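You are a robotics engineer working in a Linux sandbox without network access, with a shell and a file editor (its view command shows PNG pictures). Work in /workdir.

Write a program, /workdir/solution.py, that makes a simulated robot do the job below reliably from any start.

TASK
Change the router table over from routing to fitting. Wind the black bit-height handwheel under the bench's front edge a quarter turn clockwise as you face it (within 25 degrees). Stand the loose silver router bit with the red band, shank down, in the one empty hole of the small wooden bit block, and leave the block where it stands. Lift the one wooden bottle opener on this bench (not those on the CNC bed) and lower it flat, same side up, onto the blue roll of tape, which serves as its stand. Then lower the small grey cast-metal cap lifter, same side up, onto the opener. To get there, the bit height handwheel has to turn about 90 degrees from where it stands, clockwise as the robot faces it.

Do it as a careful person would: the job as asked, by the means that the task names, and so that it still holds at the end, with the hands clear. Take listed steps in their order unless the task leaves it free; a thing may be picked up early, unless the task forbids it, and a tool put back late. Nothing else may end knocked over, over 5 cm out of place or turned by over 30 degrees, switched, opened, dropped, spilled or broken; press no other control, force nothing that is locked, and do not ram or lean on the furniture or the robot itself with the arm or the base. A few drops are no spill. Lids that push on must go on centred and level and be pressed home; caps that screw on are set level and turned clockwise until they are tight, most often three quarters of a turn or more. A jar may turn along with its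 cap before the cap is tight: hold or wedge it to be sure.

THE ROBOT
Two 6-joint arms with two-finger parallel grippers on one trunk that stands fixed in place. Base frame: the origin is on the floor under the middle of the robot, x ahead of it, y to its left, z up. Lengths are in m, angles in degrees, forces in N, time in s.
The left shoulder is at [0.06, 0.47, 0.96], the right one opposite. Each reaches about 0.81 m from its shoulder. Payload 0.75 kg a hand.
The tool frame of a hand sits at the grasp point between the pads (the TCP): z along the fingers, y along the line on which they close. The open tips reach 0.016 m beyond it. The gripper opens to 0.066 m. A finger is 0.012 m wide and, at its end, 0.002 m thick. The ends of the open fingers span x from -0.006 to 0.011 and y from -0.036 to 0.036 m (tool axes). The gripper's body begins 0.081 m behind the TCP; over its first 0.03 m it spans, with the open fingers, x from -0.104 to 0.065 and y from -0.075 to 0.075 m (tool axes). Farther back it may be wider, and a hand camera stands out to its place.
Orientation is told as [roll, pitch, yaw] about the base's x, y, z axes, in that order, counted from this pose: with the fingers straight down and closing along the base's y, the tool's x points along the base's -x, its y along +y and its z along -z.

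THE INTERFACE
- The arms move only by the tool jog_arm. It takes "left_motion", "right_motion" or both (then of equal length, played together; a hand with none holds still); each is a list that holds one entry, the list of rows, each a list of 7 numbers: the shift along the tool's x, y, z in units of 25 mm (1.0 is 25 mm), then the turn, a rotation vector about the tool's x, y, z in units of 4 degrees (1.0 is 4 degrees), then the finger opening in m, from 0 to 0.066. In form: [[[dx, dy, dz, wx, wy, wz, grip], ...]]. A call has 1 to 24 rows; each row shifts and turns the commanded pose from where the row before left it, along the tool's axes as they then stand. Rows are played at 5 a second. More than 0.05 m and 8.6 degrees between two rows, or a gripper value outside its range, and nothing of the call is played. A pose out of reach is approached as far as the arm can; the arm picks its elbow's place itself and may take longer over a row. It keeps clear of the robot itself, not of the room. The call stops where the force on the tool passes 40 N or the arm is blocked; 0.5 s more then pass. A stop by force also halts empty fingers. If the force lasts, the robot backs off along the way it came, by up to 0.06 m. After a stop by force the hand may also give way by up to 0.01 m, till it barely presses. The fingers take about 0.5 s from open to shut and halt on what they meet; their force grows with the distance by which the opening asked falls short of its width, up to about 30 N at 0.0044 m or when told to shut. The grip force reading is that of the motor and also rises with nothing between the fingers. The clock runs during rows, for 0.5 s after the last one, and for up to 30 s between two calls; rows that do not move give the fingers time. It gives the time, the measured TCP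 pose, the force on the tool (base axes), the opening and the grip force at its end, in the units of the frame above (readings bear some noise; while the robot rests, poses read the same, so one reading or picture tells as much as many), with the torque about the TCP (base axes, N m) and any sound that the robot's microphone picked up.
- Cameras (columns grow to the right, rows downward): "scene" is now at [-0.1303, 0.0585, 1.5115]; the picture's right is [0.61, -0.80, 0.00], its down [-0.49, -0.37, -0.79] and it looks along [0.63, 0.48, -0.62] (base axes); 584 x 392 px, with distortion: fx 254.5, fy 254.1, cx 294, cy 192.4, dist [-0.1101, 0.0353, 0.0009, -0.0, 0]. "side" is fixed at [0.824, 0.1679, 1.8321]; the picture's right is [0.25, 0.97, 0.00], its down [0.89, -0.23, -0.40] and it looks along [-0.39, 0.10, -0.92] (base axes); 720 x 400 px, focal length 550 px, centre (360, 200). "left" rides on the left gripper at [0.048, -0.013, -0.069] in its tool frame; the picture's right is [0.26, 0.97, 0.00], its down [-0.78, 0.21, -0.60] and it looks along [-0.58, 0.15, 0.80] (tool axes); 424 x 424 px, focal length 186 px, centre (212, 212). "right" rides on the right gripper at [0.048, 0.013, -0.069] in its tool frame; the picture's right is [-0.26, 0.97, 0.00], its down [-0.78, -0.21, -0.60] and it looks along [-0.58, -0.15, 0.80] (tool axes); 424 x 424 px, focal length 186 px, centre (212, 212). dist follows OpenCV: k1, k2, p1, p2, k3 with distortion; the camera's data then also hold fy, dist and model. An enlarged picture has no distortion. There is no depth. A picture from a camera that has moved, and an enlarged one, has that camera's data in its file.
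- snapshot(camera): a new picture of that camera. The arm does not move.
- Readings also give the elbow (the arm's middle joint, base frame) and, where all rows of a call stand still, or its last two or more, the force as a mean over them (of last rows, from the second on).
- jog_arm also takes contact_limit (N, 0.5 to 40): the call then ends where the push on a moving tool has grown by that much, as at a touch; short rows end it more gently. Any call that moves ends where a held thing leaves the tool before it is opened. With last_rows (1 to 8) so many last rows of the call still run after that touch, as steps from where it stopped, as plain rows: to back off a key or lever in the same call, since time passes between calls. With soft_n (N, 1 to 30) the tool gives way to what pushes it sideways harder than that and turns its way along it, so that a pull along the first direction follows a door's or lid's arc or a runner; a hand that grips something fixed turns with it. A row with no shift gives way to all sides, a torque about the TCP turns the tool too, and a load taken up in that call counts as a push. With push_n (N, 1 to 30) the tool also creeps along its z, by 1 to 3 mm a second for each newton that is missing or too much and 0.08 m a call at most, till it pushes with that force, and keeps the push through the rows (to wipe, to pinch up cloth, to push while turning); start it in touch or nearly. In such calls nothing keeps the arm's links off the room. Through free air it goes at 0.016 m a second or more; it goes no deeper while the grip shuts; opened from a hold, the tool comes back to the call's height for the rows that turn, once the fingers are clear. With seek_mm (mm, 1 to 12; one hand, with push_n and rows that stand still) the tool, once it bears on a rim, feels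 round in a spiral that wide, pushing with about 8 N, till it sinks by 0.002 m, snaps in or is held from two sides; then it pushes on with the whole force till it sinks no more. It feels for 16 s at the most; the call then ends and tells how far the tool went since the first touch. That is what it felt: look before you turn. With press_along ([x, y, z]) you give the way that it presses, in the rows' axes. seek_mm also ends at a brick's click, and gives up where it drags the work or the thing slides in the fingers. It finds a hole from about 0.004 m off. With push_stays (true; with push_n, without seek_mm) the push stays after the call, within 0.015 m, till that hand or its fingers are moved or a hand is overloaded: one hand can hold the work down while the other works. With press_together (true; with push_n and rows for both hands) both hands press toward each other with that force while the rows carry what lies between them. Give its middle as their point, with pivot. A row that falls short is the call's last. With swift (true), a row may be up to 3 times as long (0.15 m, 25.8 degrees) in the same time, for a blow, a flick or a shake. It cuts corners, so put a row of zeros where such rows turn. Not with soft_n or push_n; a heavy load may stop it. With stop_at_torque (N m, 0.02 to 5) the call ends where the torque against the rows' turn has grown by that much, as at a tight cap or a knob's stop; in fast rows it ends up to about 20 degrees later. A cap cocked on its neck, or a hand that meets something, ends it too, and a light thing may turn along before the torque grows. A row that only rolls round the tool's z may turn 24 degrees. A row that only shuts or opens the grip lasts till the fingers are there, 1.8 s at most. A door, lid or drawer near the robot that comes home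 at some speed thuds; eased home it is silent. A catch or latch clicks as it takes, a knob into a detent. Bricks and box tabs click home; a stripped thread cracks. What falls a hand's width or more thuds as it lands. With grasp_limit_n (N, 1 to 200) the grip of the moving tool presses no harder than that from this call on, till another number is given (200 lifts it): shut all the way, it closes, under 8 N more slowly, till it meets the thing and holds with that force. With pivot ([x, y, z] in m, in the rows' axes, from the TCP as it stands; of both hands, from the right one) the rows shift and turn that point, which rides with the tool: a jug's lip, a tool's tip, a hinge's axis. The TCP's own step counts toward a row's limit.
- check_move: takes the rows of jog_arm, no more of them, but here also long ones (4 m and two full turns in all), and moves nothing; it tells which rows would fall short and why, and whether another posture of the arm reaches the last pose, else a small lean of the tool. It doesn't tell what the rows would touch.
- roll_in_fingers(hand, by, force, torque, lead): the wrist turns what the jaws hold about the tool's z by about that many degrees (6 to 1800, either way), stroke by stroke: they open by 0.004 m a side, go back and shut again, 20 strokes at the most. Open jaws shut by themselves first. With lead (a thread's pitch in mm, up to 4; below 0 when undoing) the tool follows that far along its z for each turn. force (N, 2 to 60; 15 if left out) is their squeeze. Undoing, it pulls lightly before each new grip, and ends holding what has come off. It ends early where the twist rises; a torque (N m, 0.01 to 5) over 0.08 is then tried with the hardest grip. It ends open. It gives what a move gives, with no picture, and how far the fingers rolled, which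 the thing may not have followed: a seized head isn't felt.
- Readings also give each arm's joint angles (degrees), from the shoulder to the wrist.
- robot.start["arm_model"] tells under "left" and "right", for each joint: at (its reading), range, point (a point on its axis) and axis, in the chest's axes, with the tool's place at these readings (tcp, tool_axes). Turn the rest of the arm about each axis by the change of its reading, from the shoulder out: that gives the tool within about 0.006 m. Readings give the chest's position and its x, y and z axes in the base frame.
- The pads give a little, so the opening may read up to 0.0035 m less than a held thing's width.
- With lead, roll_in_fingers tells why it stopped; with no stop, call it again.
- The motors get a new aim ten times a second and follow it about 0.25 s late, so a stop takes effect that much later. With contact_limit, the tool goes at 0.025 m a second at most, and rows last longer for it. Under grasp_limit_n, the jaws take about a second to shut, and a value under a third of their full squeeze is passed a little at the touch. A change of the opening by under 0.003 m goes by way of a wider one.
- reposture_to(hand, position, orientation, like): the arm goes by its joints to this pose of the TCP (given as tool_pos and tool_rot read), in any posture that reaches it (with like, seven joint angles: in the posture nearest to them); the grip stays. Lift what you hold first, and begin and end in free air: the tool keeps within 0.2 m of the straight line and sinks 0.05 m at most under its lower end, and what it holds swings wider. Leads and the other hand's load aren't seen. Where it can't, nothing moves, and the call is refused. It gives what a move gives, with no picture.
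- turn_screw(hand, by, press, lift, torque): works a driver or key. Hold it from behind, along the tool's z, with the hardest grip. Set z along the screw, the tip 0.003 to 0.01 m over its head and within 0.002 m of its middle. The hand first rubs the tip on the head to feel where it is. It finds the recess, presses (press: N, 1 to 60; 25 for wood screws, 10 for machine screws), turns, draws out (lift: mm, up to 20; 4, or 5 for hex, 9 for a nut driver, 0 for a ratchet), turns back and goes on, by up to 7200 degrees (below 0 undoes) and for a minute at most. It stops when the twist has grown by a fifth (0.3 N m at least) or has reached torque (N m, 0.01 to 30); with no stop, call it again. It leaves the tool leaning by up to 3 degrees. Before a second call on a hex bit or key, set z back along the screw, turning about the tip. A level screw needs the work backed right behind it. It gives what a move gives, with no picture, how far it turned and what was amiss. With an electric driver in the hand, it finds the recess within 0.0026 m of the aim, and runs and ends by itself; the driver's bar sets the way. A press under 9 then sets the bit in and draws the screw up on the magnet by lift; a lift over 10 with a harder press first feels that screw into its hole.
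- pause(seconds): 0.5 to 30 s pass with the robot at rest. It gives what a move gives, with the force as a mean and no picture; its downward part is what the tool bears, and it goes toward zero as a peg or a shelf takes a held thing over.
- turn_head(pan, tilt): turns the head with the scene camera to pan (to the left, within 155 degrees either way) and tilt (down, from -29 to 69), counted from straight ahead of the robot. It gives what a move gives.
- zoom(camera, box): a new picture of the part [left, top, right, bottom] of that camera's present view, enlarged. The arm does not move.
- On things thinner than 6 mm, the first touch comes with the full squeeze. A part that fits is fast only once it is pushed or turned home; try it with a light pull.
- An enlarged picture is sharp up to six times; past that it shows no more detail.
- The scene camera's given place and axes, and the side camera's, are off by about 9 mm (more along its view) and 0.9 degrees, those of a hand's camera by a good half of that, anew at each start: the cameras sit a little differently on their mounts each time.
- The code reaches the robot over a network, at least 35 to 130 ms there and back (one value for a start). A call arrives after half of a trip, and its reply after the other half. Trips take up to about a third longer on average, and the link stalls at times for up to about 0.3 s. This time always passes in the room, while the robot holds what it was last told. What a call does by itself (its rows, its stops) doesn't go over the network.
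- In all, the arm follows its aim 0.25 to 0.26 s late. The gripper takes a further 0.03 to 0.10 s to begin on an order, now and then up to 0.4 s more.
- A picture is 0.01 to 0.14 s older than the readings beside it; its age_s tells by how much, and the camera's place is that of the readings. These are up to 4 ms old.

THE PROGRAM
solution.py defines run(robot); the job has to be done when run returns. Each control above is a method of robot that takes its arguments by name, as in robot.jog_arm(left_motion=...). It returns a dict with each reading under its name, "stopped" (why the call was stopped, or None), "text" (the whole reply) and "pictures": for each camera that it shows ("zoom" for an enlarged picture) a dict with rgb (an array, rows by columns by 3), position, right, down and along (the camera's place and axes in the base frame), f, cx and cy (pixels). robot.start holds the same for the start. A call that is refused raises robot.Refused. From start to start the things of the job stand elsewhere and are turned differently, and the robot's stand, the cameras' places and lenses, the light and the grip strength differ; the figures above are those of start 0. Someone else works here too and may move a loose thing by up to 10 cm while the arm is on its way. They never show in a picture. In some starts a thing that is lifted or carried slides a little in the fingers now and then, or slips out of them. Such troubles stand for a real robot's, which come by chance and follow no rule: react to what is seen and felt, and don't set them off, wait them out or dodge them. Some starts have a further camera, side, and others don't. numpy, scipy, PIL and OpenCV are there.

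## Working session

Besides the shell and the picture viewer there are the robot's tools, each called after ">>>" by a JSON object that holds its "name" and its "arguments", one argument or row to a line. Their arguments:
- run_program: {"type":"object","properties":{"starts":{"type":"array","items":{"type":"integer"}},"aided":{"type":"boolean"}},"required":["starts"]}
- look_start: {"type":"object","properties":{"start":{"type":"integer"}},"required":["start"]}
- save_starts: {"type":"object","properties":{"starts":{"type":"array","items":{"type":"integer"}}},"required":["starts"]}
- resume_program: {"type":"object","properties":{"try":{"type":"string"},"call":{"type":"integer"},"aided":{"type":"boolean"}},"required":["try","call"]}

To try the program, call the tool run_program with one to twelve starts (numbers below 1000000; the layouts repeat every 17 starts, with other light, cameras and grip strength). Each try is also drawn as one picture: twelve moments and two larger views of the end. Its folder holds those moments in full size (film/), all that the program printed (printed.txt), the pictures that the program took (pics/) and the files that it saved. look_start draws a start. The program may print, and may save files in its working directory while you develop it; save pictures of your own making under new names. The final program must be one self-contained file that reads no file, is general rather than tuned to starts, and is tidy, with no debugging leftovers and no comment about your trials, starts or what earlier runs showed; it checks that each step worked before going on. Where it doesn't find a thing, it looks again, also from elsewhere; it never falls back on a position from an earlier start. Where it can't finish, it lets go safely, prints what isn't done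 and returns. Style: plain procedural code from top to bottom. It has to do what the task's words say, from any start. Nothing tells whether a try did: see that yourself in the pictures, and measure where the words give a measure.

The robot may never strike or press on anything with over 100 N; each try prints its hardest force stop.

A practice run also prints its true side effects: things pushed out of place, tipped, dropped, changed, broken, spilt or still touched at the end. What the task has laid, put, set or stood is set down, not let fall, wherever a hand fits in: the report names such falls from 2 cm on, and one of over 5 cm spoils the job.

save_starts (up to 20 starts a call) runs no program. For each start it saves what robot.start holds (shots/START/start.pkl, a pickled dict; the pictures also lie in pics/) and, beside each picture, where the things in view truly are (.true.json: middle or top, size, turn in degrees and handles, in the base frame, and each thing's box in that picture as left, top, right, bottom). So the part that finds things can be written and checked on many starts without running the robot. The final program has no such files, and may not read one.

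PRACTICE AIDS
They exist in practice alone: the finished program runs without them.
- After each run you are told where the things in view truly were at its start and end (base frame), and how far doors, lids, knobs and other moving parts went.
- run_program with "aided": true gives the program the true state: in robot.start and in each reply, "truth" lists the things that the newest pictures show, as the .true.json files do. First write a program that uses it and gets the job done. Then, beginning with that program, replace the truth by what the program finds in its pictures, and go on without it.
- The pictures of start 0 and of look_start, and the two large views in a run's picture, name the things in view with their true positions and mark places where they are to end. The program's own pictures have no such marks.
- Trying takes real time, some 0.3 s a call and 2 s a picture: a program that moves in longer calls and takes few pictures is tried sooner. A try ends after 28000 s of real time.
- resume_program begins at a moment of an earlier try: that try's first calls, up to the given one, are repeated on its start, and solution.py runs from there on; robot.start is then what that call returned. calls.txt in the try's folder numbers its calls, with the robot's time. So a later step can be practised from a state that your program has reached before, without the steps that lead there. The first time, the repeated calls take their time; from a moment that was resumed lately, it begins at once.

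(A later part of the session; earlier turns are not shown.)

```bash
cd /workdir; ls; wc -l src/*; ls runs | tail -20
```

```text
__pycache__
build.sh
dev
mont.py
pics
runs
shots
solution.py
src
start0
truthlib.py
v
  107 src/a_geom.py
  213 src/b_motion.py
  188 src/c_vision.py
  153 src/d_world.py
   51 src/e_things.py
  320 src/f_find.py
  190 src/g_plan.py
  517 src/h_steps.py
 1739 total
029_start50002
029_start50003
029_start777777
029_start777778
029_start777779
029_start777780
030_start777780
031_start1
031_start12
032_start13
032_start22
032_start23
032_start3
032_start5
032_start6
033_start1
033_start13
033_start30
033_start4
033_start6
```

```bash
cd /workdir; cat src/h_steps.py
```

```text
# ---------------------------------------------------------------- taking and setting down

PADS_GIVE = 0.001
# Where to look for a thing in the fingers: in its place, slid along the pads, or swung between them.
SLIPS = np.array([rigid(0.007 * way) for way in (0 * X, Z, -Z, X, -X)] + [turn(Y, 12), turn(Y, -12)])


def reach_over(job, arm, pose):
    """Clears the other arm away and brings this one, calibrated, high over the pose."""
    for other in job["arms"]:
        if other is not arm:
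            park(other)
    if not calibrate(arm):
        return False
    arm["grip"] = OPEN
    arrived = travel(arm, pose)
    if arrived and not arm["in_step"]:
        get_in_step(arm)
    return arrived


def still_holds(arm):
    return arm["width"] > 0.003


def measure_load(arm, view):
    """Notes how the held thing has slid and turned in the fingers; tells whether it is seen there."""
    name, tool = arm["holds"], tool_pose(arm)
    axes, lever = tool[:3, :3], tool[:3, :3] @ (arm["load"][:3, 3] - FINGERTIP)
    ways = np.block([[axes, np.cross(axes.T, lever).T], [np.zeros((3, 3)), axes]])
    spread, best = ways * [0.003, 0.001, 0.003, 0.03, 0.07, 0.03], SURE[name]
    for guess in tool @ SLIPS @ arm["load"]:
        score, pose = match(view, name, guess, spread)
        if score > best:
            best, arm["load"] = score, inv(tool) @ pose
        if best > SURE[name] + 0.1:
            break
    keep("load " + name, view, guess=guess, pose=tool @ arm["load"], tool=tool, score=best)  #D
    return best > SURE[name]


def look_at_load(arm):
    if still_holds(arm):
        view = look_from_hand(arm)
        measure_load(arm, zoom(view, (tool_pose(arm) @ arm["load"])[:3, 3], 0.13) if arm["holds"] == "bit" else view)


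def release(arm):
    """Opens the fingers just clear of what they hold and draws them up from it."""
    arm["holds"] = None
    set_grip(arm, min(OPEN, arm["width"] + PADS_GIVE + LEAVING_GAP))
    move(arm, raised(tool_pose(arm), 0.026), 0.008, within=0.008)


def approach(job, arm, name, grasp):
    """Brings the fingers to just over their place on the thing, if it is still there; tells whether they got there."""
    planned = job["things"][name] @ grasp["pose"]
    if not reach_over(job, arm, planned):
        return False
    move(arm, overhead(arm, planned @ rigid(-0.025 * Z), planned[2, 3] + 0.045), within=0.02)
    if not confirm(job, look_from_hand(arm), name):
        del job["things"][name]
        look_around(job, [name])
        return False
    arm["grip"] = min(OPEN, grasp["gape"] + TAKING_GAP)
    return move(arm, raised(job["things"][name] @ grasp["pose"], SOLIDS[name][-1][2] + 0.004), within=0.0025)


def grip(job, arm, name, grasp):
    """Lowers the fingers round the thing and shuts them; tells whether they have it."""
    move(arm, job["things"][name] @ grasp["pose"], 0.008, within=0.0015, attempts=3)
    set_grip(arm, 0)
    log("gripped", name, arm["width"], arm["reading"][arm["hand"] + "_grasp_force"])  #D
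    if abs(arm["width"] + PADS_GIVE - grasp["width"]) > 0.001 + 0.09 * grasp["width"]:
        release(arm)
        return False
    job["things"][name] = job["things"][name] @ grasp["pose"] @ inv(grasp["held"])
    load = inv(tool_pose(arm)) @ job["things"][name]
    arm.update(holds=name, load=load, first_load=load)
    return True


def lift(arm):
    """Lifts the gripped thing a little and tells whether it sits firmly; if not, it is let down again."""
    gripped, long = tool_pose(arm), arm["holds"] == "opener"
    move(arm, raised(gripped, 0.026 if long else 0.015), 0.008, within=0.008)
    look_at_load(arm)
    log("lifted", arm["holds"], arm["width"], np.degrees(np.arccos((tool_pose(arm) @ arm["load"])[2, 2])))  #D
    if still_holds(arm) and not (long and (tool_pose(arm) @ arm["load"])[2, 0] < -0.065):
        return True
    if still_holds(arm):
        move(arm, gripped, 0.006, attempts=1)
    release(arm)
    return False


def swivel(job, arm, goal):
    """Turns the gripped opener where it lies, about its wide end."""
    pivot = rigid(OPENER_PIVOT)
    poses = line(job["things"]["opener"] @ pivot, goal @ pivot, 0.005) @ inv(arm["load"] @ pivot)
    follow(arm, raised(poses, 0.003), 0.008)
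    job["things"]["opener"] = goal
    release(arm)


def kept_level(arm, poses):
    """The tool's poses tipped so that the held thing stays as level as the wrist allows."""
    ups = (poses @ arm["load"])[:, :3, 2]
    for share in (1, 0.7, 0.4):
        tipped = np.array([nudged(pose, np.r_[0, 0, 0, share * np.cross(up, Z)]) for pose, up in zip(poses, ups)])
        joints, bend = joint_path(arm, tipped), joints_for(arm, poses)[:, 4].min()
        if joints[:, 4].min() > min(18, bend - 3) and (abs(joints[:, 3:]) < MOST[3:]).all():
            return tipped
    return poses


def carrying_path(job, arm, goal, gap):
    """Tool poses that take the held thing to over its goal, no higher than it takes to clear the things on the way."""
    ground, end = obstacles(job, [arm["holds"]]), goal @ inv(arm["load"])
    points = np.vstack([hand_points(arm["width"]), carried(arm["load"], body_of(arm["holds"]))])
    postures = np.linspace(arm["joints"], joints_for(arm, end))
    poses = np.array([true_pose(arm, joints, arm["errors"]) for joints in postures])
    if arm["holds"] != "bit":
        poses = kept_level(arm, poses)
    heights = []
    for pose in poses:
        beside, above = gaps(ground, carried(pose, points))
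        heights.append(pose[2, 3] + gap - min(above[beside < 0.025].min(initial=1), above[0].min()))
    way = np.cumsum([0] + [distance(a, b) for a, b in zip(poses, poses[1:])])
    heights = (np.array(heights) - 0.6 * abs(way - way[:, None])).max(1)
    reach = max(EASY_REACH, *[norm(shoulder_to_wrist(arm, pose)) for pose in (poses[0], end)])
    poses = [at_height(arm, pose, height, reach) for pose, height in zip(poses, heights)]
    return np.array(line(tool_pose(arm), poses[0], 0.005) + poses)


def follow_watchfully(arm, poses, step):
    """Looks at the opener after every short stretch and stops if it has sagged, before it sweeps anything along."""
    load = arm["load"]
    way = np.cumsum(norm(np.diff(poses @ load @ [*OPENER_END, 1], axis=0), axis=1))
    for stretch in np.split(poses, np.flatnonzero(np.diff(way // 0.035)) + 2):
        if not follow(arm, stretch, step):
            return False
        look_at_load(arm)
        log("  sag", distance(load, arm["load"]), distance(arm["first_load"], arm["load"]), arm["width"], (tool_pose(arm) @ arm["load"] @ [*OPENER_END, 1])[:3])  #D
        if distance(load, arm["load"]) > 0.011:
            return False
    return True


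def hangs_loose(arm):
    return arm["holds"] == "opener" and distance(arm["load"], arm["first_load"]) > 0.033


def carry(job, arm, goal):
    """Takes the held thing to just over its goal; tells whether it got there."""
    lead = follow_watchfully if arm["holds"] == "opener" else follow
    for step in (0.02, 0.012, 0.006):
        if still_holds(arm) and not hangs_loose(arm) and lead(arm, carrying_path(job, arm, goal, 0.02), step):
            return still_holds(arm)
    return False


def set_down(job, arm, goal):
    """Lowers the held thing onto its goal and lets go when it rests there."""
    look_at_load(arm)
    end = goal @ inv(arm["load"])
    move(arm, raised(end, 0.007), 0.008, within=0.003)
    if still_holds(arm):
        move(arm, raised(end, -0.003), 0.004, within=0.007, attempts=2)
    job["things"][arm["holds"]] = goal
    release(arm)


def put_back(job, arm):
    """Lays what the hand holds back where it was taken from. An opener that hangs loose is slid there, low and flat."""
    if arm["holds"] and still_holds(arm):
        place = job["things"][arm["holds"]]
        if not carry(job, arm, place) and still_holds(arm) and arm["holds"] == "opener":
            arm["load"] = arm["first_load"]
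            follow(arm, carrying_path(job, arm, place, 0.008), 0.008)
        if still_holds(arm):
            set_down(job, arm, place)
    arm["holds"] = None


def fetch(job, needed, plan_for):
    """Takes a thing in hand, after any shifting that its plan asks for first. Gives the arm and the goal."""
    for _ in range(8):
        plan = plan_for(job) if look_around(job, needed) else NO_PLAN
        if plan is NO_PLAN:
            break
        way, arm, name, grasp, goal = (plan[key] for key in ("way", "arm", "name", "grasp", "goal"))
        log("PLAN", name, way, plan["merit"], arm["hand"], grasp["tag"], goal[:3, 3], round(bearing(goal[:2, 0])), plan["why"])  #D
        job["tried"] = job["tried"] + [name] if way == "place" else []
        if not (approach(job, arm, name, grasp) and grip(job, arm, name, grasp)):
            continue
        if way == "swivel":
            swivel(job, arm, goal)
        elif lift(arm):
            if way == "place":
                return arm, goal
            if carry(job, arm, goal):
                set_down(job, arm, goal)
            put_back(job, arm)
    return None, None


def bring(job, arm, support, goal):
    """Carries the held thing over its goal, and follows its support if that has been moved. Gives the goal or None."""
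    for _ in range(3):
        if comfort(arm, goal @ inv(arm["load"])) == -np.inf or not carry(job, arm, goal):
            break
        before = job["things"][support]
        view = screened(job["scene"], [carried(tool_pose(arm), points) for points in screens_of(arm) + [HAND_BODY]])
        if not confirm(job, view, support):
            seek(job, view, [zoom(view, before[:3, 3], 0.42)], support)
        shift = carried(job["things"][support] @ inv(before), goal[:3, 3]) - goal[:3, 3]
        log("support moved", shift * 1e3)  #D
        goal = rigid(shift) @ goal
        if norm(shift) < 0.01:
            return goal
    return None


# ---------------------------------------------------------------- the handwheel

WHEEL_HUB = np.array([-0.441, -0.24, -0.085])
CRANK = 0.028


def on_wheel(angle, radius):
    """A point in the handle's plane, at an angle counted clockwise from the top."""
    return WHEEL_HUB + carried(turn(X, angle), radius * Z)


def handle_score(view, angle):
    """How clearly the outline of the wheel's handle shows at this angle, from 0 to 1."""
    handle = rigid(on_wheel(angle, CRANK)) @ turn(Y, -90)
    eye = carried(inv(handle), view["pose"][:3, 3])
    edges = np.vstack([rod_edges(0.0085, -0.016, 0.004, eye, 0.0015),
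                       rim_edges(0.006, 0.0077, eye * np.sign(0.0077 - eye[2]), 0.0005)])
    _, offsets, strength = edge_strengths(view, view["pose"], edges_moved(handle, edges), 6)
    nearness = np.exp(-(offsets * norm(eye) / view["f"] / 0.0015) ** 2)
    return (np.minimum(np.nan_to_num(strength) / 0.08, 1) * nearness).max(1).mean()


def wheel_outlooks(job):
    for arm in job["arms"]:
        park(arm)
    yield job["scene"]
    arm = min(job["arms"], key=lambda arm: norm(shoulder_of(arm) - WHEEL_HUB))
    for aside in (0.08, -0.08):
        if reach_over(job, arm, hover_pose(arm, WHEEL_HUB + aside * Y)):
            yield look_from_hand(arm)


def handle_angle(job):
    """Where the wheel's handle stands, seen from the head or else from a hand; None if neither shows it."""
    angles = np.arange(-90, 270, 2)
    for view in wheel_outlooks(job):
        close = zoom(view, WHEEL_HUB, 0.14)
        keep("wheel", close)  #D
        close["light"] = np.sqrt(close["light"])
        scores = [handle_score(close, angle) for angle in angles]
        log("wheel", angles[np.argmax(scores)], max(scores))  #D
        if max(scores) > 0.8:
            return angles[np.argmax(scores)]
    return None


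def winding_path(attitude, start, end):
    """Tool poses that come down beside the handle and lead it round with the fingertips behind it."""
    tip = attitude @ rigid(0.004 * Z - FINGERTIP)
    arc = [rigid(on_wheel(angle - 26, np.interp(angle, (0, 90), (CRANK - 0.003, CRANK + 0.002)))) @ tip
           for angle in np.linspace(start, end, 10)]
    beside = rigid(carried(turn(X, start), 0.012 * Y)) @ arc[0]
    return [beside @ rigid(-0.04 * Z), beside, *arc]


def plan_winding(job, start, end):
    ground = obstacles(job)
    angles = np.array(list(itertools.product(range(-30, 1, 10), range(-40, 6, 5), range(0, 360, 15))))
    paths = np.array([winding_path(turn(X, roll) @ turn(Y, lean) @ turn(Z, yaw) @ FINGERS_DOWN, start, end)
                      for roll, lean, yaw in angles])
    ease = np.array([comfort(arm, paths).min(1) for arm in job["arms"]])
    costs = abs(angles[:, 0] + 10) / 200 + abs(angles[:, 1]) / 300 + (angles[:, 2] % 90 > 0) / 10
    merit, index = best_of(ease, costs, lambda _, i: min(hand_room(ground, pose, 0.004) for pose in paths[i, 1::5]))
    log("plan wheel", merit, index and (index[0], angles[index[1]]))  #D
    return index and (job["arms"][index[0]], paths[index[1]])


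def push_handle(job, arm, path):
    if not reach_over(job, arm, path[0]):
        return
    look_from_hand(arm)
    arm["grip"] = 0.004
    if move(arm, path[0]):
        if move(arm, path[1], 0.012):
            follow(arm, path[2:], 0.006)
        move(arm, tool_pose(arm) @ rigid(-0.04 * Z), 0.012, within=0.02)
    travel(arm, path[0])


def wind_wheel(job):
    angle = handle_angle(job)
    if angle is None:
        return
    start = job.setdefault("first_angle", angle)
    plan = wrapped(angle - start) < 85 and plan_winding(job, angle, start + 92)
    if plan:
        push_handle(job, *plan)


def wheel_is_wound(job):
    angle = handle_angle(job) if "first_angle" in job else None
    return angle is not None and 75 < wrapped(angle - job["first_angle"]) < 115


# ---------------------------------------------------------------- the bit

HOVER, PRESS, LET_GO_DEPTH = 0.004, 0.004, 0.015


def plan_bit(job):
    """The bit may stand turned any way, but the hand should not come from where the other bits hide the hole."""
    turns = np.arange(-180, 180, 5)
    goals = job["things"]["block"] @ rigid(HOLE - LET_GO_DEPTH * Z) @ turn(Z, turns) @ inv(BIT_AXIS)
    return plan_transfer(job, job, "bit", goals, np.interp(abs(turns), (25, 60), (2, 0)))


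def band_depth(view, block):
    """How deep the bit stands in the hole, told by the height at which its red band shows over it."""
    mouth = carried(block, HOLE)
    toward = carried(turn(Z, bearing(view["pose"][:3, 3] - mouth)), X)
    depths = np.arange(-0.01, HOLE_DEPTH + 0.008, 0.0005)
    strip = (mouth + np.pi / 4 * BAND_RADIUS * toward + ((BAND_LOW + BAND_HIGH) / 2 - depths)[:, None, None] * Z
             + np.linspace(-0.005, 0.005, 20)[:, None] * np.cross(Z, toward))
    red = np.convolve(redness(sample(view["light"], project(view, strip)), view["white"]).mean(1), [0.1] * 10, "same")
    log("  band", red.max(), depths[red.argmax()])  #D
    return depths[red.argmax()] if red.max() > 0.15 else -np.inf


def tip_over_hole(arm, block):
    return (inv(block) @ tool_pose(arm) @ arm["load"] @ BIT_AXIS)[:3, 3] - HOLE


def sight_block(arm, guess):
    """The block's pose as this hand sees it past the held bit, or None; and how deep the bit shows in it."""
    close = zoom(look_from_hand(arm), carried(guess, HOLE + 0.005 * Z), 0.11)
    bit = carried(tool_pose(arm) @ arm["load"] @ BIT_AXIS, prism_points(circle(0, 0, SHANK_RADIUS), 0, BAND_HIGH))
    spread = np.diag([0.003, 0.003, 0.001, 0.002, 0.002, 0.03])
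    score, block = match(screened(close, [bit]), "block", levelled(guess), spread)
    keep("sight", close, guess=guess, pose=block)  #D
    if score < SURE["block"] or not still_holds(arm):
        return None, 0
    if tip_over_hole(arm, block)[2] > -0.0003:
        measure_load(arm, close)
    return block, band_depth(close, block)


def insert(job, arm, goal):
    """Aims the shank at the hole and lowers it lightly, again and again until it sinks in; tells whether it did."""
    block, aim, height, before = job["things"]["block"], np.zeros(3), 2 * HOVER, np.inf
    at_mouth = raised(inv(block) @ goal, LET_GO_DEPTH)
    for _ in range(60):
        pose = block @ rigid(aim + height * Z) @ at_mouth @ inv(arm["load"])
        move(arm, pose, 0.003, attempts=1)
        block, depth = sight_block(arm, block)
        if block is None:
            break
        tip = tip_over_hole(arm, block)
        log("TIP", height, tip * 1e3, np.degrees((inv(block) @ tool_pose(arm) @ arm["load"] @ BIT_AXIS)[:2, 2]), "aim", aim[:2] * 1e3, "depth", depth)  #D
        if min(depth, -tip[2]) > LET_GO_DEPTH - 0.004:
            return True
        if height > 0:
            if norm(tip - aim - height * Z) > 0.002:
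                adjust_trim(arm)
            height = -PRESS if norm(tip[:2]) < 0.003 and tip[2] < 0.007 else HOVER
        elif tip[2] < min(-0.0015, before - 0.001) and depth > -tip[2] - 0.005:
            height = max(tip[2] - 0.008, -LET_GO_DEPTH)
        else:
            aim, height = np.clip(aim - 0.5 * tip * [1, 1, 0], -0.002, 0.002), HOVER
        before = tip[2]
    return False


def seat_bit(job):
    arm, goal = fetch(job, ["bit", "block"], plan_bit)
    if arm is None:
        return
    goal = bring(job, arm, "block", goal)
    if goal is not None and insert(job, arm, goal):
        release(arm)
        del job["things"]["bit"]
    put_back(job, arm)
    park(arm)


def bit_is_seated(job):
    if not look_around(job, ["block"]):
        return False
    close = zoom(job["scene"], carried(job["things"]["block"], HOLE), SPAN["bit"])
    keep("seated", close)  #D
    return band_depth(close, job["things"]["block"]) > HOLE_DEPTH - 0.004


# ---------------------------------------------------------------- the stack

TURNS = np.arange(-180, 180, 10)


def poses_at(place, thing):
    return rigid(place) @ turn(Z, bearing(thing[:2, 0]) + TURNS)


def plan_lifter(job, later=None):
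    things = (later or job)["things"]
    goals = poses_at(things["opener"][:3, 3] + OPENER_HEIGHT * Z, things["lifter"])
    return plan_transfer(job, later or job, "lifter", goals, abs(TURNS) / 400)


def plan_opener(job):
    """A plan for the opener, or first for laying the cap lifter aside if the opener would then be in its way."""
    things = job["things"]
    goals = poses_at(things["tape"][:3, 3] + TAPE_HEIGHT * Z, things["opener"])
    room = np.maximum(body_room(obstacles(job, ["opener", "tape"]), "opener", goals, 0.05), -5)
    plan = plan_transfer(job, job, "opener", goals, abs(TURNS) / 400 + 0.4 * (1 - room))
    if plan["way"] == "place" and "lifter" in things:
        later = dict(job, things=dict(things, opener=plan["goal"]))
        early = plan_lifter(job, later)
        if early["way"] != "place" and early["merit"] > plan_lifter(later)["merit"] + 0.3:
            return early
    return plan


def stack(job, name, support, plan_for):
    arm, goal = fetch(job, [name, support], plan_for)
    if arm is None:
        return
    goal = bring(job, arm, support, goal)
    if goal is not None:
        keep("s hover " + name, zoom(job["scene"], goal[:3, 3], 0.3), things=dict(job["things"]), pose=tool_pose(arm) @ arm["load"])  #D
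        set_down(job, arm, goal)
    put_back(job, arm)
    park(arm)


def lies_on(job, name, support):
    if not look_around(job, [name]) or support not in job["things"]:
        return False
    offset = (job["things"][name] - job["things"][support])[:3, 3]
    return offset[2] > 0.01 and norm(offset[:2]) < 0.03


def lay_opener(job):
    stack(job, "opener", "tape", plan_opener)


def opener_is_laid(job):
    return lies_on(job, "opener", "tape")


def lay_lifter(job):
    stack(job, "lifter", "opener", plan_lifter)


def lifter_is_laid(job):
    return lies_on(job, "lifter", "opener")


# ---------------------------------------------------------------- the job

STEPS = {"winding the handwheel a quarter turn": (wind_wheel, wheel_is_wound),
         "standing the bit in the block": (seat_bit, bit_is_seated),
         "laying the opener on the tape": (lay_opener, opener_is_laid),
         "laying the cap lifter on the opener": (lay_lifter, lifter_is_laid)}


def carry_out(job, attempt, is_done):
    for _ in range(4):
        attempt(job)
        if is_done(job):
            return True
    return False


def work(job):
    """Takes the steps in order as long as each is seen to have worked, and then looks them all over once more."""
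    for arm in job["arms"]:
        park(arm)
    if not find_table(job):
        return
    look_around(job, list(SOLIDS))
    for step, (attempt, is_done) in STEPS.items():
        if not carry_out(job, attempt, is_done):
            break
        job["undone"].remove(step)
    job["undone"] = [step for step, (_, is_done) in STEPS.items() if not is_done(job)]


def run(robot):
    robot = Spy(robot)  #D
    job = dict(robot=robot, things={}, tried=[], undone=list(STEPS))
    job["arms"] = [new_arm(robot, hand, job["things"]) for hand in SIDE]
    try:
        work(job)
    except robot.Refused as refusal:
        print("The robot refused a call:", refusal)
    for arm in job["arms"]:
        try:
            put_back(job, arm)
            park(arm)
        except robot.Refused as refusal:
            print("The", arm["hand"], "hand could not be cleared away:", refusal)
    print("Not seen done: " + "; ".join(job["undone"]) if job["undone"] else "The job is done.")
```

```bash
cd /workdir; cat src/a_geom.py src/b_motion.py src/g_plan.py
```

```text
import functools
import itertools

import cv2
import numpy as np
from scipy.ndimage import gaussian_filter1d, maximum_filter1d
from scipy.spatial.transform import Rotation

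inv = np.linalg.inv
norm = np.linalg.norm
X, Y, Z = np.eye(3)


# ---------------------------------------------------------------- geometry

def rigid(place=(0, 0, 0), rotation=(0, 0, 0)):
    """A 4x4 pose from a place and a rotation vector in radians."""
    pose = np.eye(4)
    pose[:3, :3] = cv2.Rodrigues(np.array(rotation, float))[0]
    pose[:3, 3] = place
    return pose


def turn(axis, degrees):
    """A turn about a unit axis; an array of angles gives an array of turns."""
    x, y, z = axis
    cross = np.array([[0, -z, y, 0], [z, 0, -x, 0], [-y, x, 0, 0], [0, 0, 0, 0]])
    angle = np.radians(np.asarray(degrees, float))[..., None, None]
    return np.eye(4) + np.sin(angle) * cross + (1 - np.cos(angle)) * (cross @ cross)


def nudged(pose, change):
    """The pose shifted by change[:3] and turned about its own origin by change[3:6]."""
    result = rigid(rotation=change[3:6]) @ pose
    result[:3, 3] = pose[:3, 3] + change[:3]
    return result


def rotation_of(pose):
    return Rotation.from_matrix(pose[:3, :3]).as_rotvec()


def carried(pose, points):
    return np.asarray(points) @ pose[:3, :3].T + pose[:3, 3]


def raised(pose, height):
    return rigid(Z * height) @ pose


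def levelled(pose):
    return rigid(pose[:3, 3] * [1, 1, 0]) @ turn(Z, bearing(pose[:2, 0]))


def wrapped(degrees):
    return (degrees + 180) % 360 - 180


def bearing(vector):
    return np.degrees(np.arctan2(vector[1], vector[0]))


def distance(start, end):
    """How far two poses are apart; a turn counts as the arc of a 0.25 m lever."""
    return max(norm(end[:3, 3] - start[:3, 3]), 0.25 * norm(rotation_of(end @ inv(start))))


def line(start, end, step):
    change = np.r_[end[:3, 3] - start[:3, 3], rotation_of(end @ inv(start))]
    count = int(distance(start, end) / step) + 1
    return [nudged(start, change * (i + 1) / count) for i in range(count)]


# ---------------------------------------------------------------- the arms

SIDE = {"left": -1, "right": 1}
SHOULDER = {"left": np.array([0.06, 0.47, 0.96]), "right": np.array([0.06, -0.47, 0.96])}
UPPER_ARM, FOREARM, HAND_LENGTH = np.array([0.0595, 0, 0.3]), 0.3, 0.1997
FINGERS_DOWN = turn(Y, 180)
OPEN = 0.066
CAMERA_MOUNT = {"left": rigid((0.0477, -0.0125, -0.069), (-0.5442, -0.4186, 1.264)),
                "right": rigid((0.0477, 0.0125, -0.069), (-0.4484, -0.583, 1.7588))}
# How far an arm's errors may be off at first, and how much they may change from one look to the next.
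FIRST_DOUBT = np.array([0.7, 0.7, 0.7, 2.5, 2.5, 2.5, 0.008, 0.008, 0.005, 0.003, 0.003, 0.01])
FRESH_DOUBT = np.array([0.03, 0.03, 0.03, 0.15, 0.15, 0.15, 0.0006, 0.0006, 0.0006, 0, 0, 0])


def forward(hand, joints):
    side = SIDE[hand]
    elbow = rigid(SHOULDER[hand]) @ turn(Z, side * joints[0]) @ turn(Y, joints[1]) @ rigid(UPPER_ARM)
    wrist = elbow @ turn(Y, joints[2]) @ rigid(Z * FOREARM) @ turn(Z, side * joints[3])
    return wrist @ turn(Y, joints[4]) @ turn(Z, side * joints[5]) @ rigid(Z * HAND_LENGTH)


def inverse(hand, poses):
    """Joint angles for tool poses in the base frame; out of reach, the elbow comes out straight."""
    wrist = poses[..., :3, 3] - HAND_LENGTH * poses[..., :3, 2] - SHOULDER[hand]
    upper, crook = norm(UPPER_ARM), np.arctan2(UPPER_ARM[0], UPPER_ARM[2])
    bend = np.arccos(np.clip(((wrist ** 2).sum(-1) - upper ** 2 - FOREARM ** 2) / (2 * upper * FOREARM), -1, 1))
    lean = (np.arctan2(norm(wrist[..., :2], axis=-1), wrist[..., 2])
            - np.arctan2(FOREARM * np.sin(bend), upper + FOREARM * np.cos(bend)))
    waist = np.arctan2(wrist[..., 1], wrist[..., 0])
    rest = turn(Y, -np.degrees(lean + bend)) @ turn(Z, -np.degrees(waist)) @ poses
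    return np.degrees(np.stack([SIDE[hand] * waist, lean - crook, bend + crook,
                                SIDE[hand] * np.arctan2(rest[..., 1, 2], rest[..., 0, 2]),
                                np.arccos(np.clip(rest[..., 2, 2], -1, 1)),
                                SIDE[hand] * np.arctan2(rest[..., 2, 1], -rest[..., 2, 0])], -1))


def take_reading(arm, reading):
    hand = arm["hand"]
    angles = Rotation.from_euler("xyz", reading[hand + "_tool_rot"], degrees=True)
    arm["joints"] = inverse(hand, rigid(reading[hand + "_tool_pos"], angles.as_rotvec()) @ FINGERS_DOWN)
    arm["width"] = reading[hand + "_grip_width"]


def new_arm(robot, hand, things):
    """All that is known of an arm. Its errors are six joint offsets and a shift and turn of its foot."""
    arm = dict(robot=robot, hand=hand, things=things, base=rigid(-BENCH_HEIGHT * Z), in_step=False, trim=np.zeros(6),
               grip=OPEN, holds=None, mount=CAMERA_MOUNT[hand], errors=np.zeros(12), doubt=np.diag(FIRST_DOUBT ** 2),
               white=np.full(3, 0.6), calibrated=False, barred=[])
    take_reading(arm, robot.start)
    arm["command"] = arm["joints"]
    return arm


def true_pose(arm, joints, errors):
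    """The tool's pose in the bench frame when its joints read these angles."""
    return nudged(arm["base"], errors[6:]) @ forward(arm["hand"], joints + errors[:6])


def tool_pose(arm):
    return true_pose(arm, arm["joints"], arm["errors"])


def joints_for(arm, poses):
    return inverse(arm["hand"], inv(nudged(arm["base"], arm["errors"][6:])) @ poses) - arm["errors"][:6]


def shoulder_of(arm):
    return carried(arm["base"], SHOULDER[arm["hand"]])


# ---------------------------------------------------------------- moving

ROW_TIME = 0.2
JOINT_LOW = np.array([-173, -100, 14, -173, -103, -173])
JOINT_HIGH = np.array([173, 69, 175, 173, 124, 173])
CREEP_TIME = np.array([8, 35, 6, 0.5, 0.5, 0.5])
EXTRA_SAG = {"bit": 0.02, "opener": 0.2, "lifter": 0.08}
PARKED = np.array([-55.0, -20, 100, 0, 100, 0])
TRAVEL_HEIGHT = 0.13
# With the elbow straighter than this, the joints' friction can read as a blow and stop a move.
STRETCHED, EASY_REACH = 44, 0.578


def with_lead(arm, joints, speed):
    """The command that makes the soft joints pass these angles at this speed, against sag and friction."""
    lever = carried(turn(Y, joints[1]), UPPER_ARM)[0]
    sag = np.array([0, 0.6 + 2.6 * lever, 0.28, 0, 0.1, 0]) * (1 + EXTRA_SAG.get(arm["holds"], 0))
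    rising = np.array([0.1, 0.55 + 1.2 * lever, 0.28, 0.1, 0.1, 0.1])
    falling = np.array([0.1, 0.75 + 3.6 * lever, 0.36, 0.1, 0.1, 0.1])
    return joints - sag + arm["trim"] + np.clip(speed * CREEP_TIME, -falling, rising)


def play(arm, commands):
    """Sends joint commands as rows; tells whether all of them were played."""
    hand = arm["hand"]
    poses = [forward(hand, arm["command"])]
    for command in commands:
        poses += line(poses[-1], forward(hand, command), 0.037)
    for first in range(0, len(poses) - 1, 24):
        part = np.array(poses[first:first + 25])
        rows = [np.r_[step[:3, 3] / 0.025, np.degrees(rotation_of(step)) / 4, arm["grip"]].round(7).tolist()
                for step in inv(part[:-1]) @ part[1:]]
        reading = arm["robot"].jog_arm(**{hand + "_motion": [rows]})
        take_reading(arm, reading)
        arm["reading"] = reading  #D
        fell_short = "short" in reading["text"]
        if fell_short:
            arm["barred"].append(arm["joints"])
        if fell_short or reading["stopped"] or distance(part[-1], forward(hand, arm["joints"])) > 0.06:
            log("STOP", arm["joints"], distance(part[-1], forward(hand, arm["joints"])), [l for l in reading["text"].splitlines() if not l.startswith(("left_", "right_", "time_s", "chest", "head"))])  #D
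            arm.update(command=arm["joints"], in_step=False)
            return False
    arm["command"] = commands[-1]
    return True


def joint_path(arm, poses):
    """The joint angles along the poses, without jumps and within the joints' ranges."""
    path = np.unwrap(np.vstack([arm["joints"], joints_for(arm, poses)]), period=360, axis=0)
    return np.clip(path[1:], JOINT_LOW, JOINT_HIGH)


def paced(hand, path, step):
    """The joint path cut into rows of at most step metres, gentle at its ends and where the elbow is stretched."""
    poses = [forward(hand, joints) for joints in path]
    lengths = np.array([distance(a, b) for a, b in zip(poses, poses[1:])])
    strain = 14 * abs(np.diff(path[:, 2])) / np.maximum(path[1:, 2] - 11, 10)
    clock = np.r_[0, np.cumsum(np.maximum(lengths / step, strain) + 1e-6)]
    count = int(clock[-1]) + 1
    rates = np.convolve(np.ones(count), np.ones(1 + int(lengths.sum() / count / 0.009)))
    ticks = np.r_[0, np.cumsum(rates)] * clock[-1] / rates.sum()
    return np.column_stack([np.interp(ticks, clock, angles) for angles in path.T])


def legs_of(path):
    """Cuts a joint path into legs so that the shoulder and a stretched elbow never turn against each other.

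    They take turns instead, the one that raises the hand first."""
    changes, elbows = np.diff(path, axis=0), np.minimum(path[:-1, 2], path[1:, 2])
    stairs = np.minimum(elbows - STRETCHED, 0) // 4 * (changes[:, 1] * changes[:, 2] < 0)
    cuts, legs = [0, *np.flatnonzero(np.diff(stairs)) + 1, len(stairs)], []
    for first, last in zip(cuts, cuts[1:]):
        part = path[first:last + 1]
        elbow = part[:, 2].min() + 0.04 * (part[:, 1] - part[:, 1].max()) if stairs[first] else part[:, 2]
        eased = part + np.outer(elbow - part[:, 2], [0, 0, 1, 0, -1, 0])
        legs += [np.array([part[0], eased[0]]), eased, np.array([eased[-1], part[-1]])]
    return [leg for leg in legs if np.ptp(leg, axis=0).max() > 0.25] or [path]


def follow(arm, poses, step):
    """Leads the tool along the poses and leaves the joints at rest without strain."""
    path, commands = np.vstack([arm["joints"], joint_path(arm, poses)]), []
    for leg in legs_of(path):
        rows = paced(arm["hand"], leg, step)
        speeds = np.diff(rows, axis=0) / ROW_TIME * (len(rows) - 1) / (len(rows) + 3)
        commands += [with_lead(arm, joints, speed) for joints, speed in zip(rows, [speeds[0], *speeds])]
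        commands += commands[-1:] * 3
    played = play(arm, commands + [with_lead(arm, path[-1], 0)])
    arm["shortfall"] = path[-1] - arm["joints"]
    if len(legs_of(path)) > 1: log("  legs", len(legs_of(path)), path[:, 2].min(), arm["shortfall"], arm["reading"][arm["hand"] + "_ft_force"])  #D
    return played


def adjust_trim(arm):
    """Adds to later commands half of what the joints fell short in the last move."""
    arm["trim"] = np.clip(arm["trim"] + 0.5 * arm["shortfall"], -1, 1)


def move(arm, pose, step=0.02, within=0.003, attempts=4):
    """Goes straight to the pose and corrects what the joints fall short, unless held up; tells whether it got there."""
    trim, miss = arm["trim"], np.inf
    for _ in range(attempts):
        if miss < np.inf:
            adjust_trim(arm)
        if not follow(arm, line(tool_pose(arm), pose, 0.005), step):
            if arm["joints"][2] > STRETCHED:
                break
            step, miss = step / 2, np.inf
            continue
        before, miss = miss, norm(tool_pose(arm)[:3, 3] - pose[:3, 3])
        log("  move", arm["hand"], pose[:3, 3], "miss", (tool_pose(arm)[:3, 3] - pose[:3, 3]) * 1e3, arm["trim"][:3])  #D
        if miss < within:
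            return distance(tool_pose(arm), pose) < within + 0.02
        if miss > max(0.006, 0.8 * before):
            break
    arm["trim"] = trim
    return False


def set_grip(arm, opening):
    arm["grip"] = float(opening)
    play(arm, [arm["command"]] * 3)


def shoulder_to_wrist(arm, pose):
    return carried(pose, -HAND_LENGTH * Z) - shoulder_of(arm)


def at_height(arm, pose, height, reach):
    """The pose brought to the height, and drawn toward the shoulder until the wrist is within the reach."""
    pose = raised(pose, height - pose[2, 3])
    wrist = shoulder_to_wrist(arm, pose)
    excess = max(0, 1 - np.sqrt(reach ** 2 - wrist[2] ** 2) / norm(wrist[:2]))
    return rigid(-excess * wrist * [1, 1, 0]) @ pose


def overhead(arm, pose, height=TRAVEL_HEIGHT):
    return at_height(arm, pose, max(height, pose[2, 3]), EASY_REACH)


def swing(arm, joints):
    """Rises clear of the bench and goes to the posture joint by joint, without dipping on the way."""
    for step in (0.032, 0.02, 0.012):
        rise = line(tool_pose(arm), overhead(arm, tool_pose(arm)), 0.01)
        poses = [true_pose(arm, between, arm["errors"]) for between in np.linspace(joint_path(arm, rise)[-1], joints)]
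        heights = np.linspace(poses[0][2, 3], poses[-1][2, 3])
        if follow(arm, rise + [overhead(arm, pose, height) for pose, height in zip(poses, heights)], step):
            return True
    return False


def travel(arm, pose):
    return swing(arm, joints_for(arm, overhead(arm, pose)))


def get_in_step(arm):
    """Rows count from the robot's own last command; a move to an absolute pose makes that known again."""
    pose = forward(arm["hand"], arm["command"])
    angles = Rotation.from_matrix((pose @ FINGERS_DOWN)[:3, :3]).as_euler("xyz", degrees=True)
    try:
        take_reading(arm, arm["robot"].reposture_to(hand=arm["hand"], position=pose[:3, 3].tolist(),
                                                    orientation=angles.tolist(),
                                                    like=np.insert(arm["command"], 2, 0).tolist()))
        arm.update(in_step=True, trim=np.zeros(6))
    except arm["robot"].Refused as refusal:
        print("The arm carries on from its readings:", refusal)


def park(arm):
    """Swings the arm out of the view; tells whether it moved. A stretched arm first folds joint by joint."""
    if arm["joints"][2] < STRETCHED and tool_pose(arm)[2, 3] > TRAVEL_HEIGHT:
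        for change in ([0, -15, 0, 0, 15, 0], [0, 0, 22, 0, -22, 0]):
            follow(arm, [true_pose(arm, arm["joints"] + change, arm["errors"])], 0.03)
    moved = abs(arm["joints"] - PARKED).max() > 6 and swing(arm, PARKED)
    if moved and not arm["in_step"]:
        get_in_step(arm)
    return moved


# ---------------------------------------------------------------- planning

MAP_CORNER, MAP_CELL, MAP_SHAPE = np.array([-0.9, -1.0]), 0.003, (400, 667)
# The joint angles that a plan may use at all, and those within which the arm is at ease.
LEAST, MOST = np.array([-130, -100, 27, -170, 3, -171]), np.array([130, 69, 170, 170, 124, 171])
EASY_LOW, EASY_HIGH = np.array([-110, -94, 51, -140, 30, -153]), np.array([110, 62, 140, 140, 104, 153])
HAND_BODY = np.vstack([prism_points(rectangle(*outline), foot, top) for outline, foot, top in (
    ((-0.024, 0.024, -0.075, 0.075), -0.095, -0.064), ((0.044, 0.066, -0.027, 0.027), -0.095, -0.068),
    ((-0.104, -0.05, -0.023, 0.023), -0.125, -0.081), ((-0.03, 0.03, -0.03, 0.03), -0.23, -0.11))])
TAKING_GAP, LEAVING_GAP = 0.016, 0.008
NO_PLAN = dict(merit=-np.inf, way=None)


def merit_of(share):
    """1 for all of a wanted margin, falling ever faster with less of it; too little rules a choice out."""
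    return np.where(share > 0.12, 1 + np.log(np.clip(share, 0.1, 1)), -np.inf)


@functools.lru_cache
def hand_points(opening):
    finger = np.vstack([finger_corners(min(opening, OPEN), depth) for depth in np.arange(0, 0.075, 0.008)])
    return np.vstack([finger, finger * [1, -1, 1], HAND_BODY])


def obstacles(job, without=()):
    """For each obstacle, its top and a map of the distance to its footprint."""
    solids = [level(*fixture) for fixture in FIXTURES] + [carried(job["base"], PLATFORM)]
    for name, pose in job["things"].items():
        if name not in without:
            solids += [carried(pose, level(outline, top)) for outline, _, top in SOLIDS[name]]
        if name == "block" and "bit" not in job["things"]:
            solids.append(carried(pose, SEATED_BIT))
    maps = []
    for corners in solids:
        cells = np.rint((corners[:, :2] - MAP_CORNER) / MAP_CELL).astype(np.int32)
        free = cv2.fillPoly(np.ones(MAP_SHAPE, np.uint8), [cells[:, ::-1].copy()], 0)
        maps.append(cv2.distanceTransform(free, cv2.DIST_L2, 5) * MAP_CELL)
    return np.array([corners[:, 2].max() for corners in solids]), np.array(maps)


def gaps(ground, points):
    """How far each point is beside and above each obstacle."""
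    tops, maps = ground
    cells = np.clip(np.rint((points[:, :2] - MAP_CORNER) / MAP_CELL), 0, np.subtract(MAP_SHAPE, 1)).astype(int)
    return maps[:, cells[:, 0], cells[:, 1]], points[:, 2] - tops[:, None]


def hand_room(ground, pose, opening):
    """The merit of the hand's clearance; more of it is wanted farther from the fingertips."""
    points = hand_points(opening)
    beside, above = gaps(ground, carried(pose, points))
    clearance = np.hypot(beside, np.maximum(above, 0)).min(0) - 0.001
    return float(merit_of((clearance / (0.004 + 0.13 * norm(points - FINGERTIP, axis=1))).min()))


def body_room(ground, name, poses, wanted):
    """For each pose of the thing, the merit of its distance from the other things."""
    body = body_of(name)
    return merit_of(np.array([gaps(ground, carried(pose, body))[0][1:].min() for pose in poses]) / wanted)


def comfort(arm, poses):
    """The merit of the joints' distance from their ends, in and above the poses, and from where they got stuck."""
    joints, above = joints_for(arm, np.asarray(poses)), joints_for(arm, raised(np.asarray(poses), 0.1))
    both = np.array([joints, joints + wrapped(above - joints) * [0, 0, 0, 1, 1, 1]])
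    share = np.minimum((both - LEAST) / (EASY_LOW - LEAST), (MOST - both) / (MOST - EASY_HIGH)).min((0, -1))
    return merit_of(share) - sum(abs(joints - stuck).max(-1) < 20 for stuck in arm["barred"])


def best_of(ease, costs, room_for, to_beat=-np.inf):
    """The merit and index of the best choice. Room is dear to work out, so only promising choices are asked."""
    best, costs = (to_beat, None), np.broadcast_to(costs, ease.shape)
    for flat in np.argsort(costs - ease, axis=None):
        index = np.unravel_index(flat, ease.shape)
        if ease[index] - costs[index] <= best[0]:
            break
        merit = min(ease[index], room_for(*index)) - costs[index]
        if merit > best[0]:
            best = (merit, index)
    return best


def grasp_at(point, yaw, lean, roll, width, floor):
    """The tool's pose with the point between its pads, and its lowest fingertip at the height floor."""
    pose = rigid(point) @ turn(Z, yaw) @ turn(X, roll) @ turn(Y, lean) @ FINGERS_DOWN @ rigid(-FINGERTIP)
    tips = np.vstack([finger_corners(width, 0) * [1, side, 1] for side in (1, -1)])
    return pose @ rigid(Z * (floor - carried(pose, tips)[:, 2].min()) / pose[2, 2])


def grasps_of(point, width, floor, yaws, leans, rolls, cost=0, skews=(0,), length=0):
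    """Ways to grip a thing at a point. Fingers that come askew turn a part of the given length square as they shut.

    Each has the tool's pose in the thing's frame and the width between the fingers, before and after that, and a cost."""
    return [dict(pose=grasp_at(point, yaw + skew, lean, roll, width, floor),
                 gape=width * np.cos(np.radians(skew)) + length * abs(np.sin(np.radians(skew))),
                 held=grasp_at(point, yaw, lean, roll, width, floor), width=width,
                 tag=(yaw, lean, roll, skew),  #D
                 cost=cost + abs(lean - np.median(leans)) / 300 + abs(roll) / 60 + (skew / 50) ** 2)
            for yaw, lean, roll, skew in itertools.product(yaws, leans, rolls, skews)]


BIT_HEAD, BIT_SHANK = (0.023, 0, 0.005), (-0.02, 0, 0.0036)
OPENER_WAIST, OPENER_BALANCE, OPENER_PIVOT, OPENER_END = (-0.096, 0, 0.009), 0.022 * X, 0.07 * X, 0.12 * X
HOOD = 0.0095 * Y
LEANS, FAR_LEANS, SKEWS = range(-45, 46, 5), range(-55, 56, 5), (0, -15, 15, -30, 30, -43, 43)
# Grips for bringing each thing to where the job wants it.
# Only well leaning fingers that bear on both its neck and its flared end keep the opener from swinging down.
PLACING = {"bit": grasps_of(BIT_HEAD, 0.0095, 0, [0], range(24, 39, 2), [0]),
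           "opener": grasps_of(OPENER_WAIST, 0.051, 0.001, [0], range(-36, -27, 2), (-4, 0, 4))
           + grasps_of(OPENER_WAIST, 0.051, 0.001, [0], range(-26, -21, 2), (-4, 0, 4), cost=0.5)
           + grasps_of(OPENER_WAIST, 0.051, 0.001, [180], range(28, 37, 2), (-4, 0, 4), cost=0.15),
           "lifter": grasps_of(HOOD + 0.012 * Z, 0.042, 0.005, (90, 270), FAR_LEANS, range(-12, 13, 4))
           + grasps_of(HOOD + 0.018 * Z, 0.02, 0.01, (0, 180), FAR_LEANS, range(-12, 13, 6), 0.15, SKEWS, 0.042)
           + grasps_of(HOOD + 0.021 * Z, 0.02, 0.0135, (0, 180), (-57, -60), range(-12, 13, 6), 0.4, SKEWS, 0.042)}


def spare_places(ground, name, here):
    """Poses on free parts of the top that the thing can be laid in, and their merits."""
    places = np.vstack([rigid((x, y, 0)) @ turn(Z, range(0, 360, 15))
                        for x in np.arange(-0.365, -0.18, 0.026) for y in np.arange(-0.38, 0.6, 0.03)])
    costs = np.array([0.3 * distance(here, place) for place in places]) + abs(places[:, 0, 3] + 0.24)
    return places, body_room(ground, name, places, 0.04) - costs


def swivel_places(ground, name, here):
    """Poses that the opener can be turned to about its wide end, and their merits."""
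    turns = np.arange(10, 160, 10)
    sweeps = [here @ rigid(OPENER_PIVOT) @ turn(Z, way * turns) @ rigid(-OPENER_PIVOT) for way in (1, -1)]
    merits = [np.minimum.accumulate(body_room(ground, name, sweep, 0.02)) - turns / 400 for sweep in sweeps]
    from_edge = (np.vstack(sweeps) @ [*OPENER_BALANCE, 1])[:, 0] - FRONT_EDGE
    return np.vstack(sweeps), np.minimum(np.hstack(merits), merit_of(from_edge / 0.03 - 0.6))


# The way to shift each thing on the bench first, if it cannot well be placed from where it lies: where to, and how held.
DETOURS = {"bit": ("carry", spare_places, grasps_of(BIT_HEAD, 0.0095, 0, (0, 180), LEANS, range(-20, 21, 5))
                   + grasps_of(BIT_SHANK, 0.0064, 0, (0, 180), LEANS, (-10, 0, 10), cost=0.6)),
           "opener": ("swivel", swivel_places,
                      grasps_of(OPENER_WAIST, 0.051, 0.002, (0, 180), range(-35, 36, 5), (-8, 0, 8))),
           "lifter": ("carry", spare_places, PLACING["lifter"])}


def best_transfer(job, way, name, grasps, goals, goal_costs):
    """The best plan for taking the thing to one of the goals."""
    ground, plan = obstacles(job, [name]), NO_PLAN
    starts = np.array([job["things"][name] @ grasp["pose"] for grasp in grasps])
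    for arm in job["arms"]:
        for grasp, start, ease in zip(grasps, starts, comfort(arm, starts)):
            costs = goal_costs + grasp["cost"] + 0.08 * (not arm["calibrated"])
            if ease - costs.min() <= plan["merit"]:
                continue
            taking, ends = min(ease, hand_room(ground, start, grasp["gape"] + TAKING_GAP)), goals @ grasp["held"]
            merit, index = best_of(np.minimum(comfort(arm, ends), taking), costs,
                                   lambda k: hand_room(ground, ends[k], grasp["width"] + LEAVING_GAP), plan["merit"])
            if index:
                plan = dict(merit=merit, way=way, name=name, arm=arm, grasp=grasp, goal=goals[index])
                plan["why"] = np.round([min(ease, comfort(arm, ends[index])), hand_room(ground, start, grasp["gape"] + TAKING_GAP), hand_room(ground, ends[index], grasp["width"] + LEAVING_GAP)], 2)  #D
    return plan


def onward_merits(job, name, places, goals, goal_costs):
    """For each of the places, the merit of taking the thing from there to a goal."""
    ground, ways = obstacles(job, [name]), []
    for arm in job["arms"]:
        choices = []
        for grasp in PLACING[name]:
            ends = goals @ grasp["held"]
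            merit, _ = best_of(comfort(arm, ends), goal_costs,
                               lambda k: hand_room(ground, ends[k], grasp["width"] + LEAVING_GAP))
            choices.append((1 - merit + grasp["cost"], arm, grasp))
        ways += sorted(choices, key=lambda choice: choice[0])[:5]
    costs, arms, grasps = zip(*ways)
    ease = np.array([comfort(arm, places @ grasp["pose"]) for arm, grasp in zip(arms, grasps)]).T
    return np.array([best_of(ease[k], costs, lambda i: hand_room(
        ground, place @ grasps[i]["pose"], grasps[i]["gape"] + TAKING_GAP))[0] for k, place in enumerate(places)])


def plan_transfer(job, later, name, goals, goal_costs):
    """A plan for bringing the thing to a goal on the bench as it will be later, or for shifting it now to ease that."""
    plan = best_transfer(later, "place", name, PLACING[name], goals, goal_costs + 0.25 * job["tried"].count(name))
    if plan["merit"] > 0.1:
        return plan
    way, places_for, grasps = DETOURS[name]
    places, merits = places_for(obstacles(job, [name]), name, job["things"][name])
    free = np.isfinite(merits)
    merits[free] += onward_merits(later, name, places[free], goals, goal_costs)
    best = np.argsort(-merits)[:800]
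    detour = best_transfer(job, way, name, grasps, places[best], 2 - merits[best])
    return detour if detour["merit"] > plan["merit"] + 0.15 else plan
```

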